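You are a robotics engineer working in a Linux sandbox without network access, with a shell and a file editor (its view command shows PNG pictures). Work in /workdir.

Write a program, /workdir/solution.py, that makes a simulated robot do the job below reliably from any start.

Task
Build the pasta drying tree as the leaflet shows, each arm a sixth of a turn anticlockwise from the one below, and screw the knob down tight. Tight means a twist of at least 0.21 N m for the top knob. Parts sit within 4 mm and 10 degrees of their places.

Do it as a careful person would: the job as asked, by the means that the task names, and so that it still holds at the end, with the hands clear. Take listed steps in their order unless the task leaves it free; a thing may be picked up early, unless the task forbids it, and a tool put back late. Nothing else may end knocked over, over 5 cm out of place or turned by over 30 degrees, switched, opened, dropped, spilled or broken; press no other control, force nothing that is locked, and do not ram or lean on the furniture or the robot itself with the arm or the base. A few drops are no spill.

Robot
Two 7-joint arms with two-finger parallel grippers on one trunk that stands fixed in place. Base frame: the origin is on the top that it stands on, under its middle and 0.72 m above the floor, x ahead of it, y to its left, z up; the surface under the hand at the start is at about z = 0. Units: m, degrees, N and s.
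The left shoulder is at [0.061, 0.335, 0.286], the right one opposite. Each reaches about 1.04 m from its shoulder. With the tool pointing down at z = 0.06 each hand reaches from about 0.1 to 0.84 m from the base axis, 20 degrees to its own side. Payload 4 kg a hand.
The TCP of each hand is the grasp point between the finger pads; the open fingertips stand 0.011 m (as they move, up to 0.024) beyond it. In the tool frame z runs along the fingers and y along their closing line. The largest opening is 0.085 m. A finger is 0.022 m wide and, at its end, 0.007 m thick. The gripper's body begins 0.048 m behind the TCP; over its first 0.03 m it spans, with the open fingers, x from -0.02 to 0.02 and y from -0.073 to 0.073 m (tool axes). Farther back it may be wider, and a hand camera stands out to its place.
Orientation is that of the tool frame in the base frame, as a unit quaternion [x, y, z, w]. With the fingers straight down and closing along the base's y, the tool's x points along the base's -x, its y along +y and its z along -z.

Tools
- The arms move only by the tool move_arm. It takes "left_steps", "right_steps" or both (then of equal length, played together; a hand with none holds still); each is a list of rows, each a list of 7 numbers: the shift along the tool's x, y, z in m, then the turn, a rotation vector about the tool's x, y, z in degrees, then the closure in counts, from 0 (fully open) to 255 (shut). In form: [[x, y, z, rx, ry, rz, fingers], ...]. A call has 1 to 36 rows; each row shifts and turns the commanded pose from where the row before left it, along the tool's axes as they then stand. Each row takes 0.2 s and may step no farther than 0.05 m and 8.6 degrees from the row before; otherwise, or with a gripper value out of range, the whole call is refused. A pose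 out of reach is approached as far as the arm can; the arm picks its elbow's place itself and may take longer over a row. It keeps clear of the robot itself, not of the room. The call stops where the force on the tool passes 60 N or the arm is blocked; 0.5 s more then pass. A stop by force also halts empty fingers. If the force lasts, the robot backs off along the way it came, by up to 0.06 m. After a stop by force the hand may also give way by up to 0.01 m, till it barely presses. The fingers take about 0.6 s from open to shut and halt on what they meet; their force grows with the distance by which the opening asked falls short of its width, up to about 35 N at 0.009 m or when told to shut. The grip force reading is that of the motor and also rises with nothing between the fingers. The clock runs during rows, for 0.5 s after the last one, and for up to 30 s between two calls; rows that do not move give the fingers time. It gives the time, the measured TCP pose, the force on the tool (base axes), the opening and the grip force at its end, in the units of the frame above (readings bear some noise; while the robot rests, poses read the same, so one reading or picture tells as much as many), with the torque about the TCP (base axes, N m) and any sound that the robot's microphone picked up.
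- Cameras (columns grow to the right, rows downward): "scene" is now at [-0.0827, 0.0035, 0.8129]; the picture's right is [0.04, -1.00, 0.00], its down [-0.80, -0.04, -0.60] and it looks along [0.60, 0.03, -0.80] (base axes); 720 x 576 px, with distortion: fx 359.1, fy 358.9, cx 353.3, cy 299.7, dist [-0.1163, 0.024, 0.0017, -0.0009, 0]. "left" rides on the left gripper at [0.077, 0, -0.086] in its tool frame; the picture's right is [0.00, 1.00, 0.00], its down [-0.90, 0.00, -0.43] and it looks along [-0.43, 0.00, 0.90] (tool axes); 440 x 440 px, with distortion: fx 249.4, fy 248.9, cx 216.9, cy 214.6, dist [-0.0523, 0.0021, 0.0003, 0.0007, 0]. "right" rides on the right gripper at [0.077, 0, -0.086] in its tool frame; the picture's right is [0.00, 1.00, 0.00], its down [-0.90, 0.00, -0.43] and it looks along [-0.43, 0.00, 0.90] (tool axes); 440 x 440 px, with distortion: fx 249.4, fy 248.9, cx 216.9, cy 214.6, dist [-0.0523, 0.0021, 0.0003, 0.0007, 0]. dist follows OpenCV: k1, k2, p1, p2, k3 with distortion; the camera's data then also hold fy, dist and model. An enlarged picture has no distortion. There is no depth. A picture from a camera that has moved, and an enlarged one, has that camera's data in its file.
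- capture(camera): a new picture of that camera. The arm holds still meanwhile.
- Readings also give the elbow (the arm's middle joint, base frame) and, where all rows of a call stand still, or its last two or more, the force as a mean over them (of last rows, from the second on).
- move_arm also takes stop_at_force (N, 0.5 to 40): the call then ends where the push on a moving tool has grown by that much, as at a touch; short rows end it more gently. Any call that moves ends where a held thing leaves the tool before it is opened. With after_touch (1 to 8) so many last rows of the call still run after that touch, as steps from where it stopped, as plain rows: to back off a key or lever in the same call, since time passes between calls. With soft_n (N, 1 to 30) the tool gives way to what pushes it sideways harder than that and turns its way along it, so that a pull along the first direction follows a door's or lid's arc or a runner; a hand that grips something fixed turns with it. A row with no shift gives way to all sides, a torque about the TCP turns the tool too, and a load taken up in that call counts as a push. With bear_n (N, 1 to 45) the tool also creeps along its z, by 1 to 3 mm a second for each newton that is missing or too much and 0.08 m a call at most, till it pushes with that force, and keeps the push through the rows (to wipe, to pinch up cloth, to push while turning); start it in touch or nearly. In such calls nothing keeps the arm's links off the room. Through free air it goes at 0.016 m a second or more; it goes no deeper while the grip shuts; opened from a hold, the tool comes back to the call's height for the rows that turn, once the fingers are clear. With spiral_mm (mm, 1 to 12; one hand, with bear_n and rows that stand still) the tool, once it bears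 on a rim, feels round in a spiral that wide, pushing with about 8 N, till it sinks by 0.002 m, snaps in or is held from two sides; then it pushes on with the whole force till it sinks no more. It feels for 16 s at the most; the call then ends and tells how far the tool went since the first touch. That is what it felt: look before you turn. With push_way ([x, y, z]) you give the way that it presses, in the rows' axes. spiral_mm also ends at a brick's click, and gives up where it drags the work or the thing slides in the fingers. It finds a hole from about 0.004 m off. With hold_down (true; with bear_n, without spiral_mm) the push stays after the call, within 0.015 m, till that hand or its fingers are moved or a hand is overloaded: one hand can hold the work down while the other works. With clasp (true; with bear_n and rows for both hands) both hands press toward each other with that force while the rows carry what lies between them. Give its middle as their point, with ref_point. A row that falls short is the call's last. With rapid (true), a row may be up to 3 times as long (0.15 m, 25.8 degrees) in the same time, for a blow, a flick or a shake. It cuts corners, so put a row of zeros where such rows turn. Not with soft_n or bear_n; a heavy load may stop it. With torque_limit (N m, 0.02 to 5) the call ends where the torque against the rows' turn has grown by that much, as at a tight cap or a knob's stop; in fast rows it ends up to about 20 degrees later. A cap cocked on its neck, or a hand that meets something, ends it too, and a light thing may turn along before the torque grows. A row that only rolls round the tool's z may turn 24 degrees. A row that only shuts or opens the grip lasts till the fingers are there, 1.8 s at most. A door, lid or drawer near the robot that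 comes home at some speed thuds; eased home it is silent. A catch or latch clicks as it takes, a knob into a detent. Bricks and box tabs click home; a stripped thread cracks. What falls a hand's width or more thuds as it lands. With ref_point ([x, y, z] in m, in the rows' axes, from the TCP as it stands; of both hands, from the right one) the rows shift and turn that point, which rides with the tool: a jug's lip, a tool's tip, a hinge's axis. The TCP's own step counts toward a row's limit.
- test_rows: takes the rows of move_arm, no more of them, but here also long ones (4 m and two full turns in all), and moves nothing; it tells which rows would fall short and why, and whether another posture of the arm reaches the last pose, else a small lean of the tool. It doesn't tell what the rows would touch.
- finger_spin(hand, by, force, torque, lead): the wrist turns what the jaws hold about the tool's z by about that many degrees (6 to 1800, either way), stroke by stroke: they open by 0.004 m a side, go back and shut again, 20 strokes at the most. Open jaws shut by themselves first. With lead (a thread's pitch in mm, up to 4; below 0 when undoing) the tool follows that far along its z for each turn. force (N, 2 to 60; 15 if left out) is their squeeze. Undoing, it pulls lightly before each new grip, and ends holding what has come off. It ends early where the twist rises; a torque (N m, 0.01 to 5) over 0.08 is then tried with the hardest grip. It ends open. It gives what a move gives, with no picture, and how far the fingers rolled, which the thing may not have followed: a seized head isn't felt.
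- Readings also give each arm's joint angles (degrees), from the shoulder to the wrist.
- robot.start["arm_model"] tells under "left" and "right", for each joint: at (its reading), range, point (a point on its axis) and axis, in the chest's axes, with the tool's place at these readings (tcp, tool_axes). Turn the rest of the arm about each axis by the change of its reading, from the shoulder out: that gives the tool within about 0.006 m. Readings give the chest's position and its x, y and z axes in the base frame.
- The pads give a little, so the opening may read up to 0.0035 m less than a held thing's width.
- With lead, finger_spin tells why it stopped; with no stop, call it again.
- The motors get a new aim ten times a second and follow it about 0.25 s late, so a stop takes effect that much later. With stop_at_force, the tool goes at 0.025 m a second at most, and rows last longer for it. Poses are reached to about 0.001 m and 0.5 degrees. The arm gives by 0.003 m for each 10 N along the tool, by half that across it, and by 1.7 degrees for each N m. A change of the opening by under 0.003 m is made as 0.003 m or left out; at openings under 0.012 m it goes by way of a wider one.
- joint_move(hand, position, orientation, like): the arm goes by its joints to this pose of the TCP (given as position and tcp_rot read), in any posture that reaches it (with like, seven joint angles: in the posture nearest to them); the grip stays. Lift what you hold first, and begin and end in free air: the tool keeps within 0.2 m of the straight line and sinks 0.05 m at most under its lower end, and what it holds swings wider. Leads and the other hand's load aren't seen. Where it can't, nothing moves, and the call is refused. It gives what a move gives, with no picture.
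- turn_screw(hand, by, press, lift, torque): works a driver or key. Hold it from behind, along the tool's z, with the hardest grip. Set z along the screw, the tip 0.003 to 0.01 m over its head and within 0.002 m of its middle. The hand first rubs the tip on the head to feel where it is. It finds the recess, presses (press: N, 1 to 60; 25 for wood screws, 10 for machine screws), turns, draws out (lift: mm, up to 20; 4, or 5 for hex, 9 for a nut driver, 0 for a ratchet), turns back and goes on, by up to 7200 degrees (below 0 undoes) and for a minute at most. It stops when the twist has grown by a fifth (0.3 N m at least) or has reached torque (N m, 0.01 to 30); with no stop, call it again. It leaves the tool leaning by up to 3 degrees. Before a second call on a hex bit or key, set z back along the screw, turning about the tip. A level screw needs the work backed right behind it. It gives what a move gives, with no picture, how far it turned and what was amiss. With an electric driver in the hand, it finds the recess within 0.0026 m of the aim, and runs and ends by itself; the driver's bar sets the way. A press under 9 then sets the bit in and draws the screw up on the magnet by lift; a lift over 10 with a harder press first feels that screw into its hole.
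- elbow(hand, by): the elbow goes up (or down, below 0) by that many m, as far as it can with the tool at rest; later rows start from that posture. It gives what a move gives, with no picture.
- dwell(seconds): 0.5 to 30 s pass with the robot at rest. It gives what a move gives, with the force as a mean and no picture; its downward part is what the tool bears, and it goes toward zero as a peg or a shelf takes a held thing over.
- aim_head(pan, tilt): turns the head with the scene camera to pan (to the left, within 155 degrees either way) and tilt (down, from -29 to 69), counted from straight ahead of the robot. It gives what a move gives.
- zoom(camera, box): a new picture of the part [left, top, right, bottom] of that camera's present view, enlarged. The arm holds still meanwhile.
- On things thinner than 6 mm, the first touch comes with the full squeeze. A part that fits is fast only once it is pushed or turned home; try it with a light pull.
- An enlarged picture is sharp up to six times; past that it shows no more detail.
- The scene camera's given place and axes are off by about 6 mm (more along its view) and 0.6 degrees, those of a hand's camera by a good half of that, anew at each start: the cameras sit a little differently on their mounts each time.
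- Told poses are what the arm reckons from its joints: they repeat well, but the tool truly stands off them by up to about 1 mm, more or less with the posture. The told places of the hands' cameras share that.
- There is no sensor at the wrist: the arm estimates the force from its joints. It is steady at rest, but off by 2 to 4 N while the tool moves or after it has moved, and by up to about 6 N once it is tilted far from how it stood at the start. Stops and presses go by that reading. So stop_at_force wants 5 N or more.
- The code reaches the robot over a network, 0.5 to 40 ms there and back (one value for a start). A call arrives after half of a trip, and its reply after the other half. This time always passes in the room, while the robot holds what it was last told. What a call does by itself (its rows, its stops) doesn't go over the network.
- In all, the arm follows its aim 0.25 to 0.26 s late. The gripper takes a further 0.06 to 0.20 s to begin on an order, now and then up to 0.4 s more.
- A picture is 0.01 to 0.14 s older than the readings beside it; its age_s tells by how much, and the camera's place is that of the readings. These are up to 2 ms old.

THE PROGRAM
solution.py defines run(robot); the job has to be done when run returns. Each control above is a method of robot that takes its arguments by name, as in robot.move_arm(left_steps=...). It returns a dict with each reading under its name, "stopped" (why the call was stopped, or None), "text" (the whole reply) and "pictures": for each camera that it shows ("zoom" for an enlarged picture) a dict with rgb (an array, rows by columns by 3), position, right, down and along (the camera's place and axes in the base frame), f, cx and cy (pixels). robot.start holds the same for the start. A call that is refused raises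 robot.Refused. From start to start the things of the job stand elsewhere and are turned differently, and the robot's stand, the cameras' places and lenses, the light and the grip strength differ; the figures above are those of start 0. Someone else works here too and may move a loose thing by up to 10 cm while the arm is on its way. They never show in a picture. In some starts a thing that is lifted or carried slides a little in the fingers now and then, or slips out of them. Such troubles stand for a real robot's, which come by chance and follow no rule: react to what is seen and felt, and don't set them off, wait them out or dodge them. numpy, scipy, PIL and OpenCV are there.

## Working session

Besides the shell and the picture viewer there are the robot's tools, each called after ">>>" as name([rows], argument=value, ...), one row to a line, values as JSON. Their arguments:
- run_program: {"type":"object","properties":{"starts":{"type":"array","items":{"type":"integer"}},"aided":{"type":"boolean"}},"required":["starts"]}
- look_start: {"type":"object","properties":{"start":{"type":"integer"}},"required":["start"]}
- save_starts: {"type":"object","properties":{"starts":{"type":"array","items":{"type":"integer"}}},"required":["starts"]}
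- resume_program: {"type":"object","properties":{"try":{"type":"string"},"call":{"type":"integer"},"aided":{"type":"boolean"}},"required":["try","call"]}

Start 0 reads:
time: 0.0
left_position: [0.4867, 0.4339, 0.3566]
left_tcp_rot: [0.0, 1.0, 0.001, 0.0]
left_force: [0.0, 0.0, 0.0]
left_torque: [0.0, 0.0, 0.0]
left_finger_gap: 0.0851
left_grip_force: 0.1
left_joint angles: [11.8, 18.9, 37.5, 77.6, -11.3, 87.1, -155.3]
left_elbow: [0.1979, 0.3081, 0.683]
right_position: [0.3747, -0.0341, 0.2727]
right_tcp_rot: [0.001, 1.0, 0.0, 0.0]
right_force: [0.0, 0.0, 0.0]
right_torque: [0.0, 0.0, 0.0]
right_finger_gap: 0.0851
right_grip_force: 0.0
right_joint angles: [38.5, 18.9, -6.3, 90.1, 2.1, 71.0, 134.8]
right_elbow: [0.1701, -0.2498, 0.6841]
chest position: [-0.0001, 0.0001, 0.2857]
chest axes: [[1.0, -0.0002, 0.0], [0.0002, 1.0, 0.0], [0.0, 0.0, 1.0]]
head pan, tilt: [2.5, 53.3]
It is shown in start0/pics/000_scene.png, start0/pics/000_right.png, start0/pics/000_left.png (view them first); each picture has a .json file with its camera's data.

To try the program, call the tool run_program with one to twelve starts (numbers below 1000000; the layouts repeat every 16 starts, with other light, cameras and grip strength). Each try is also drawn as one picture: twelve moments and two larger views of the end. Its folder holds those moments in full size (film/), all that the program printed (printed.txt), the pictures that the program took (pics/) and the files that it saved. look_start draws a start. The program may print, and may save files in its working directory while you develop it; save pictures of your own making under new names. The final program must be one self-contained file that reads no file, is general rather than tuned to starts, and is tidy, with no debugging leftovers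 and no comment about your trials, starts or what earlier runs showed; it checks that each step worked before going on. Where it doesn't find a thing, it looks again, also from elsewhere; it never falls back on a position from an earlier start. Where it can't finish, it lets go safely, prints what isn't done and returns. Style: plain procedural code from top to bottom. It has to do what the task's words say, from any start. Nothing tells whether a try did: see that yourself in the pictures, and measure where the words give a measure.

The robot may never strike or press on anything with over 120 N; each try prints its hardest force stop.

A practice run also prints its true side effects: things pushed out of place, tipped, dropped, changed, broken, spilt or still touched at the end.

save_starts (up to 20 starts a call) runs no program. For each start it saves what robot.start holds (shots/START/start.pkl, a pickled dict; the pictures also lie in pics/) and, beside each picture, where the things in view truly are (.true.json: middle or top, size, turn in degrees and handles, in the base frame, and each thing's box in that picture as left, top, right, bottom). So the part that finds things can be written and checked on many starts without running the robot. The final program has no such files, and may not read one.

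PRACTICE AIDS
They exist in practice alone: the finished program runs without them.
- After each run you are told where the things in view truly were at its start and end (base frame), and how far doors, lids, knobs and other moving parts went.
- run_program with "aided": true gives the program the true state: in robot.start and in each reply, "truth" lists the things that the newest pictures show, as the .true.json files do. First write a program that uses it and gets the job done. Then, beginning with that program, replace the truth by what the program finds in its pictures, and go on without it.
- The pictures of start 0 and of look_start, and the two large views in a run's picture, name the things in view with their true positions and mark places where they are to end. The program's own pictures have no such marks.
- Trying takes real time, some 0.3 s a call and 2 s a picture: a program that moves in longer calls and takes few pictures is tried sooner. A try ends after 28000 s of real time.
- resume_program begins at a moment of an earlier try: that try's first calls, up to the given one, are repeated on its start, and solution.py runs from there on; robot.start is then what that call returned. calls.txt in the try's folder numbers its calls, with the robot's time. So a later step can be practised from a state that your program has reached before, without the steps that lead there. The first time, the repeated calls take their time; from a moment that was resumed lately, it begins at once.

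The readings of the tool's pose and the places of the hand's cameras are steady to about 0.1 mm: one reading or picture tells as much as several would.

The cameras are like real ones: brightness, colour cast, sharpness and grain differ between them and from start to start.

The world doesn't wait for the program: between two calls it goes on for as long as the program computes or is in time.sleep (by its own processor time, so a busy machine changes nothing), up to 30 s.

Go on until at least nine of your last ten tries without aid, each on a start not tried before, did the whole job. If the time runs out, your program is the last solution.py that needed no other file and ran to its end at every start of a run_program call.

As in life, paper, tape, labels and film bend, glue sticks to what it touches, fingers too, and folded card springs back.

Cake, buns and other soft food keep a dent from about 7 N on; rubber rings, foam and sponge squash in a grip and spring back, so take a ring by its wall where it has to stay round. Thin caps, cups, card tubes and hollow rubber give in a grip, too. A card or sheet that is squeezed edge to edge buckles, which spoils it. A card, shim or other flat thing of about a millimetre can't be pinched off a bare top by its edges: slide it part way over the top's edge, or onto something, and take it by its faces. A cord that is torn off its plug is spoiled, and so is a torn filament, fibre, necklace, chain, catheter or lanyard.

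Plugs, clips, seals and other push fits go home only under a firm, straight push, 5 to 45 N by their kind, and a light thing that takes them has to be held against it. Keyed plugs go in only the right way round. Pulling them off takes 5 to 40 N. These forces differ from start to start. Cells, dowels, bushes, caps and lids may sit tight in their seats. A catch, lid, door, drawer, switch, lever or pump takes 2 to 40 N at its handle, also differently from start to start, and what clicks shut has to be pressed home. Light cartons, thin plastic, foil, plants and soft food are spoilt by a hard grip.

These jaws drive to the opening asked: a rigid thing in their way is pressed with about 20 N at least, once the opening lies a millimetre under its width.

```bash
cd /workdir; ls -laR . | head -60; cat start0/pics/*.json; nproc; free -g; python3 -c "import cv2,scipy,numpy;print(cv2.__version__,scipy.__version__,numpy.__version__)"
```

```text
.:
total 16
drwxr-xr-x  4 agent agent 4096 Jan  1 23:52 .
drwxr-xr-x 22 root  root  4096 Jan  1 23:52 ..
drwxr-xr-x  2 agent agent 4096 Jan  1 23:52 pics
drwxr-xr-x  3 agent agent 4096 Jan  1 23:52 start0

./pics:
total 8
drwxr-xr-x 2 agent agent 4096 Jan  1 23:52 .
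drwxr-xr-x 4 agent agent 4096 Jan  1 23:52 ..

./start0:
total 12
drwxr-xr-x 3 agent agent 4096 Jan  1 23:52 .
drwxr-xr-x 4 agent agent 4096 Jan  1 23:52 ..
drwxr-xr-x 2 agent agent 4096 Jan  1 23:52 pics

./start0/pics:
total 1156
drwxr-xr-x 2 agent agent   4096 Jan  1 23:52 .
drwxr-xr-x 3 agent agent   4096 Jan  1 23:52 ..
-rw-r--r-- 1 agent agent    271 Jan  1  1970 000_left.json
-rw-r--r-- 1 agent agent 304302 Jan  1  1970 000_left.png
-rw-r--r-- 1 agent agent    276 Jan  1  1970 000_right.json
-rw-r--r-- 1 agent agent 289046 Jan  1  1970 000_right.png
-rw-r--r-- 1 agent agent    274 Jan  1  1970 000_scene.json
-rw-r--r-- 1 agent agent 564945 Jan  1  1970 000_scene.png
{"position": [0.4093, 0.4332, 0.4418], "right": [0.0009, 1.0, 0.0011], "down": [0.9023, -0.0014, 0.431], "along": [0.431, 0.0006, -0.9023], "f": 249.4, "cx": 216.9, "cy": 214.6, "fy": 248.9, "dist": [-0.0523, 0.0021, 0.0003, 0.0007, 0], "model": "radial", "age_s": 0.031}{"position": [0.2965, -0.0333, 0.3592], "right": [0.0018, 1.0, -0.0003], "down": [0.9026, -0.0015, 0.4303], "along": [0.4303, -0.0011, -0.9026], "f": 249.4, "cx": 216.9, "cy": 214.6, "fy": 248.9, "dist": [-0.0523, 0.0021, 0.0003, 0.0007, 0], "model": "radial", "age_s": 0.027}{"position": [-0.0827, 0.0035, 0.8129], "right": [0.0441, -0.999, 0.0], "down": [-0.801, -0.0353, -0.5976], "along": [0.597, 0.0263, -0.8018], "f": 359.1, "cx": 353.3, "cy": 299.7, "fy": 358.9, "dist": [-0.1163, 0.024, 0.0017, -0.0009, 0], "model": "radial", "age_s": 0.023}2
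               total        used        free      shared  buff/cache   available
Mem:               3           0           3           0           0           3
Swap:              0           0           0
4.12.0 1.16.1 2.3.5
```

View /workdir/start0/pics/000_scene.png

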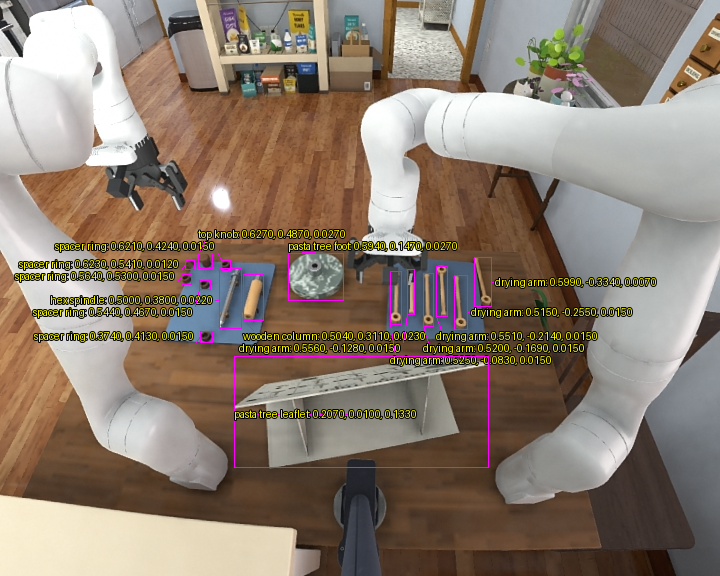

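View /workdir/start0/pics/000_right.png

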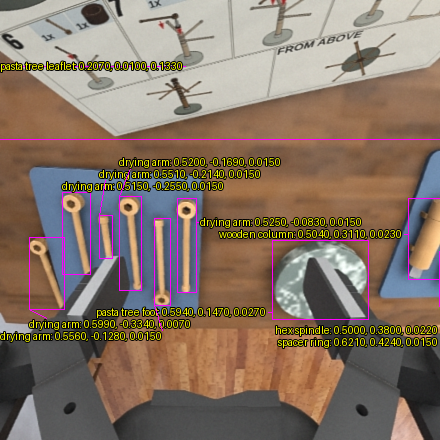

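View /workdir/start0/pics/000_left.png

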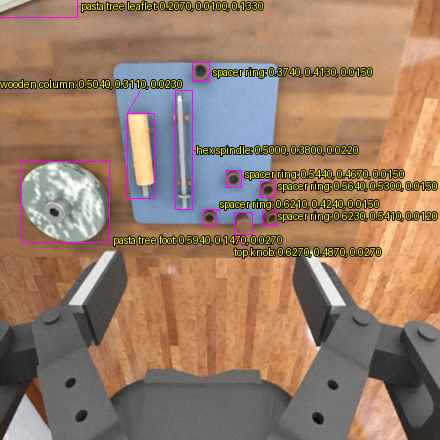

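>>> save_starts(starts=[0,1,2,3,4,5,6,7,8,9,10,11,12,13,14,15])

```text
shots/0: start.pkl, pics/000_scene.true.json, pics/000_right.true.json, pics/000_left.true.json
shots/1: start.pkl, pics/000_scene.true.json, pics/000_right.true.json, pics/000_left.true.json
shots/2: start.pkl, pics/000_scene.true.json, pics/000_right.true.json, pics/000_left.true.json
shots/3: start.pkl, pics/000_scene.true.json, pics/000_right.true.json, pics/000_left.true.json
shots/4: start.pkl, pics/000_scene.true.json, pics/000_right.true.json, pics/000_left.true.json
shots/5: start.pkl, pics/000_scene.true.json, pics/000_right.true.json, pics/000_left.true.json
shots/6: start.pkl, pics/000_scene.true.json, pics/000_right.true.json, pics/000_left.true.json
shots/7: start.pkl, pics/000_scene.true.json, pics/000_right.true.json, pics/000_left.true.json
shots/8: start.pkl, pics/000_scene.true.json, pics/000_right.true.json, pics/000_left.true.json
shots/9: start.pkl, pics/000_scene.true.json, pics/000_right.true.json, pics/000_left.true.json
shots/10: start.pkl, pics/000_scene.true.json, pics/000_right.true.json, pics/000_left.true.json
shots/11: start.pkl, pics/000_scene.true.json, pics/000_right.true.json, pics/000_left.true.json
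shots/12: start.pkl, pics/000_scene.true.json, pics/000_right.true.json, pics/000_left.true.json
shots/13: start.pkl, pics/000_scene.true.json, pics/000_right.true.json, pics/000_left.true.json
shots/14: start.pkl, pics/000_scene.true.json, pics/000_right.true.json, pics/000_left.true.json
shots/15: start.pkl, pics/000_scene.true.json, pics/000_right.true.json, pics/000_left.true.json
```

```bash
cd /workdir; ls -R shots/0; cat shots/0/pics/000_scene.true.json; python3 -c "
import pickle
s=pickle.load(open('shots/0/start.pkl','rb'))
for k,v in s.items():
    if k!='pictures': print(k,':',v)
for k,v in s['pictures'].items():
    print(k,{a:(b if a!='rgb' else b.shape) for a,b in v.items()})
"
```

```text
shots/0:
pics
start.pkl

shots/0/pics:
000_left.json
000_left.png
000_left.true.json
000_right.json
000_right.png
000_right.true.json
000_scene.json
000_scene.png
000_scene.true.json
{"time_s": 0.0, "things": [{"name": "pasta tree foot", "centre": [0.594, 0.147, 0.027], "size": [0.16, 0.16, 0.053], "yaw": 100.0, "tilt": 0, "foot_top_z": [0.0, 0.053], "box": [288, 253, 343, 300]}, {"name": "wooden column", "centre": [0.504, 0.311, 0.023], "size": [0.03, 0.03, 0.141], "yaw": 90.0, "tilt": 90, "foot_top_z": [0.007, 0.039], "box": [243, 274, 263, 320]}, {"name": "hex spindle", "centre": [0.5, 0.38, 0.022], "size": [0.026, 0.026, 0.201], "yaw": 90.0, "tilt": 90, "foot_top_z": [0.009, 0.035], "box": [219, 268, 241, 328]}, {"name": "drying arm", "centre": [0.599, -0.334, 0.007], "size": [0.174, 0.028, 0.014], "yaw": 1.0, "tilt": 0, "foot_top_z": [0.0, 0.014], "box": [474, 257, 491, 306]}, {"name": "spacer ring", "centre": [0.623, 0.541, 0.012], "size": [0.025, 0.025, 0.014], "yaw": -74.0, "tilt": 30, "foot_top_z": [-0.002, 0.026], "box": [185, 260, 194, 269]}, {"name": "drying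 arm", "centre": [0.515, -0.255, 0.015], "size": [0.174, 0.028, 0.014], "yaw": -3.0, "tilt": 0, "foot_top_z": [0.008, 0.022], "box": [454, 275, 467, 329]}, {"name": "spacer ring", "centre": [0.564, 0.53, 0.015], "size": [0.025, 0.025, 0.014], "yaw": 104.0, "tilt": 0, "foot_top_z": [0.008, 0.022], "box": [181, 274, 191, 284]}, {"name": "drying arm", "centre": [0.551, -0.214, 0.015], "size": [0.174, 0.028, 0.014], "yaw": 177.0, "tilt": 0, "foot_top_z": [0.008, 0.022], "box": [436, 266, 447, 316]}, {"name": "spacer ring", "centre": [0.621, 0.424, 0.015], "size": [0.025, 0.025, 0.014], "yaw": 35.0, "tilt": 0, "foot_top_z": [0.008, 0.022], "box": [221, 260, 230, 270]}, {"name": "drying arm", "centre": [0.52, -0.169, 0.015], "size": [0.174, 0.028, 0.014], "yaw": -3.0, "tilt": 0, "foot_top_z": [0.008, 0.022], "box": [423, 273, 433, 326]}, {"name": "spacer ring", "centre": [0.374, 0.413, 0.015], "size": [0.025, 0.025, 0.014], "yaw": 180.0, "tilt": 0, "foot_top_z": [0.008, 0.022], "box": [200, 331, 212, 342]}, {"name": "drying arm", "centre": [0.556, -0.128, 0.015], "size": [0.174, 0.028, 0.014], "yaw": 177.0, "tilt": 0, "foot_top_z": [0.008, 0.022], "box": [407, 269, 414, 314]}, {"name": "spacer ring", "centre": [0.544, 0.467, 0.015], "size": [0.025, 0.025, 0.014], "yaw": -136.0, "tilt": 0, "foot_top_z": [0.008, 0.022], "box": [199, 280, 210, 289]}, {"name": "drying arm", "centre": [0.525, -0.083, 0.015], "size": [0.174, 0.028, 0.014], "yaw": -3.0, "tilt": 0, "foot_top_z": [0.008, 0.022], "box": [390, 271, 401, 324]}, {"name": "top knob", "centre": [0.627, 0.487, 0.027], "size": [0.032, 0.032, 0.038], "yaw": 71.0, "tilt": 0, "foot_top_z": [0.008, 0.046], "box": [198, 253, 212, 268]}, {"name": "pasta tree leaflet", "centre": [0.207, 0.01, 0.133], "size": [0.42, 0.193, 0.265], "yaw":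 103.0, "tilt": 0, "foot_top_z": [0.0, 0.265], "box": [234, 356, 488, 467]}]}stopped : None
text : time: 0.0
left_position: [0.4867, 0.4339, 0.3566]
left_tcp_rot: [0.0, 1.0, 0.001, 0.0]
left_force: [0.0, 0.0, 0.0]
left_torque: [0.0, 0.0, 0.0]
left_finger_gap: 0.0851
left_grip_force: 0.1
left_joint angles: [11.8, 18.9, 37.5, 77.6, -11.3, 87.1, -155.3]
left_elbow: [0.1979, 0.3081, 0.683]
right_position: [0.3747, -0.0341, 0.2727]
right_tcp_rot: [0.001, 1.0, 0.0, 0.0]
right_force: [0.0, 0.0, 0.0]
right_torque: [0.0, 0.0, 0.0]
right_finger_gap: 0.0851
right_grip_force: 0.0
right_joint angles: [38.5, 18.9, -6.3, 90.1, 2.1, 71.0, 134.8]
right_elbow: [0.1701, -0.2498, 0.6841]
chest position: [-0.0001, 0.0001, 0.2857]
chest axes: [[1.0, -0.0002, 0.0], [0.0002, 1.0, 0.0], [0.0, 0.0, 1.0]]
head pan, tilt: [2.5, 53.3]
time : 0.0
left_position : [0.4867, 0.4339, 0.3566]
left_tcp_rot : [0.0, 1.0, 0.001, 0.0]
left_force : [0.0, 0.0, 0.0]
left_torque : [0.0, 0.0, 0.0]
left_finger_gap : 0.0851
left_grip_force : 0.1
left_joint angles : [11.8, 18.9, 37.5, 77.6, -11.3, 87.1, -155.3]
left_elbow : [0.1979, 0.3081, 0.683]
right_position : [0.3747, -0.0341, 0.2727]
right_tcp_rot : [0.001, 1.0, 0.0, 0.0]
right_force : [0.0, 0.0, 0.0]
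right_torque : [0.0, 0.0, 0.0]
right_finger_gap : 0.0851
right_grip_force : 0.0
right_joint angles : [38.5, 18.9, -6.3, 90.1, 2.1, 71.0, 134.8]
right_elbow : [0.1701, -0.2498, 0.6841]
chest position : [-0.0001, 0.0001, 0.2857]
chest axes : [[1.0, -0.0002, 0.0], [0.0002, 1.0, 0.0], [0.0, 0.0, 1.0]]
head pan, tilt : [2.5, 53.3]
arm_model : {'left': {'at': [11.79, 18.91, 37.48, 77.65, -11.29, 87.12, -155.3], 'range': [[-175.0, 175.0], [-126.0, 126.0], [-175.0, 175.0], [2.0, 145.0], [-175.0, 175.0], [-117.0, 117.0], [-175.0, 175.0]], 'point': [[0.06, 0.33, -0.1283], [0.0611, 0.3353, 0.0], [0.1291, 0.3276, 0.1991], [0.1984, 0.3079, 0.3968], [0.3901, 0.3893, 0.3854], [0.4862, 0.4334, 0.3802], [0.4864, 0.4336, 0.2128]], 'axis': [[0.0, 0.0, -1.0], [0.2044, 0.9789, 0.0], [0.3172, -0.0662, 0.9461], [-0.4013, 0.8945, 0.1972], [0.9072, 0.4178, -0.0488], [-0.4182, 0.9083, 0.0017], [0.0007, 0.0021, -1.0]], 'slides': [False, False, False, False, False, False, False], 'tcp': [0.4865, 0.4339, 0.0707], 'tool_axes': [[-1.0, -0.0004, -0.0007], [-0.0004, 1.0, 0.0021], [0.0007, 0.0021, -1.0]]}, 'right': {'at': [38.49, 18.91, -6.28, 90.14, 2.13, 71.03, 134.83], 'range': [[-175.0, 175.0], [-126.0, 126.0], [-175.0, 175.0], [2.0, 145.0], [-175.0, 175.0], [-117.0, 117.0], [-175.0, 175.0]], 'point': [[0.06, -0.33, -0.1283], [0.0633, -0.3342, 0.0], [0.1207, -0.2968, 0.1991], [0.1696, -0.2498, 0.3983], [0.3042, -0.1055, 0.3309], [0.3748, -0.0344, 0.2965], [0.3747, -0.0341, 0.1291]], 'axis': [[0.0, 0.0, 1.0], [-0.6224, 0.7827, 0.0], [-0.2537, -0.2017, -0.946], [-0.6996, 0.7136, 0.0354], [-0.6674, -0.6703, 0.3245], [-0.7086, 0.7056, 0.0003], [-0.0001, -0.0006, 1.0]], 'slides': [False, False, False, False, False, False, False], 'tcp': [0.3747, -0.034, -0.013], 'tool_axes': [[-1.0, 0.0008, -0.0001], [0.0008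, 1.0, 0.0006], [0.0001, 0.0006, -1.0]]}}
scene {'position': array([-0.0827,  0.0035,  0.8129]), 'right': array([ 0.0441, -0.999 ,  0.    ]), 'down': array([-0.801 , -0.0353, -0.5976]), 'along': array([ 0.597 ,  0.0263, -0.8018]), 'f': 359.1, 'cx': 353.3, 'cy': 299.7, 'fy': 358.9, 'dist': array([-0.1163,  0.024 ,  0.0017, -0.0009,  0.    ]), 'model': 'radial', 'age_s': 0.023, 'rgb': (576, 720, 3)}
right {'position': array([ 0.2965, -0.0333,  0.3592]), 'right': array([ 1.8e-03,  1.0e+00, -3.0e-04]), 'down': array([ 0.9026, -0.0015,  0.4303]), 'along': array([ 0.4303, -0.0011, -0.9026]), 'f': 249.4, 'cx': 216.9, 'cy': 214.6, 'fy': 248.9, 'dist': array([-0.0523,  0.0021,  0.0003,  0.0007,  0.    ]), 'model': 'radial', 'age_s': 0.027, 'rgb': (440, 440, 3)}
left {'position': array([0.4093, 0.4332, 0.4418]), 'right': array([9.0e-04, 1.0e+00, 1.1e-03]), 'down': array([ 0.9023, -0.0014,  0.431 ]), 'along': array([ 4.310e-01,  6.000e-04, -9.023e-01]), 'f': 249.4, 'cx': 216.9, 'cy': 214.6, 'fy': 248.9, 'dist': array([-0.0523,  0.0021,  0.0003,  0.0007,  0.    ]), 'model': 'radial', 'age_s': 0.031, 'rgb': (440, 440, 3)}
```

```bash
cd /workdir; mkdir -p tmp; python3 -c "
import pickle,numpy as np,cv2
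for g in range(4):
    ims=[]
    for i in range(4*g,4*g+4):
        s=pickle.load(open(f'shots/{i}/start.pkl','rb'))
        im=s['pictures']['scene']['rgb'][:,:,::-1].copy()
        cv2.putText(im,str(i),(10,30),0,1,(0,0,255),2)
        ims.append(im)
    cv2.imwrite(f'tmp/sc{g}.png',np.vstack([np.hstack(ims[:2]),np.hstack(ims[2:])]))
"
```

```text
(no output)
```

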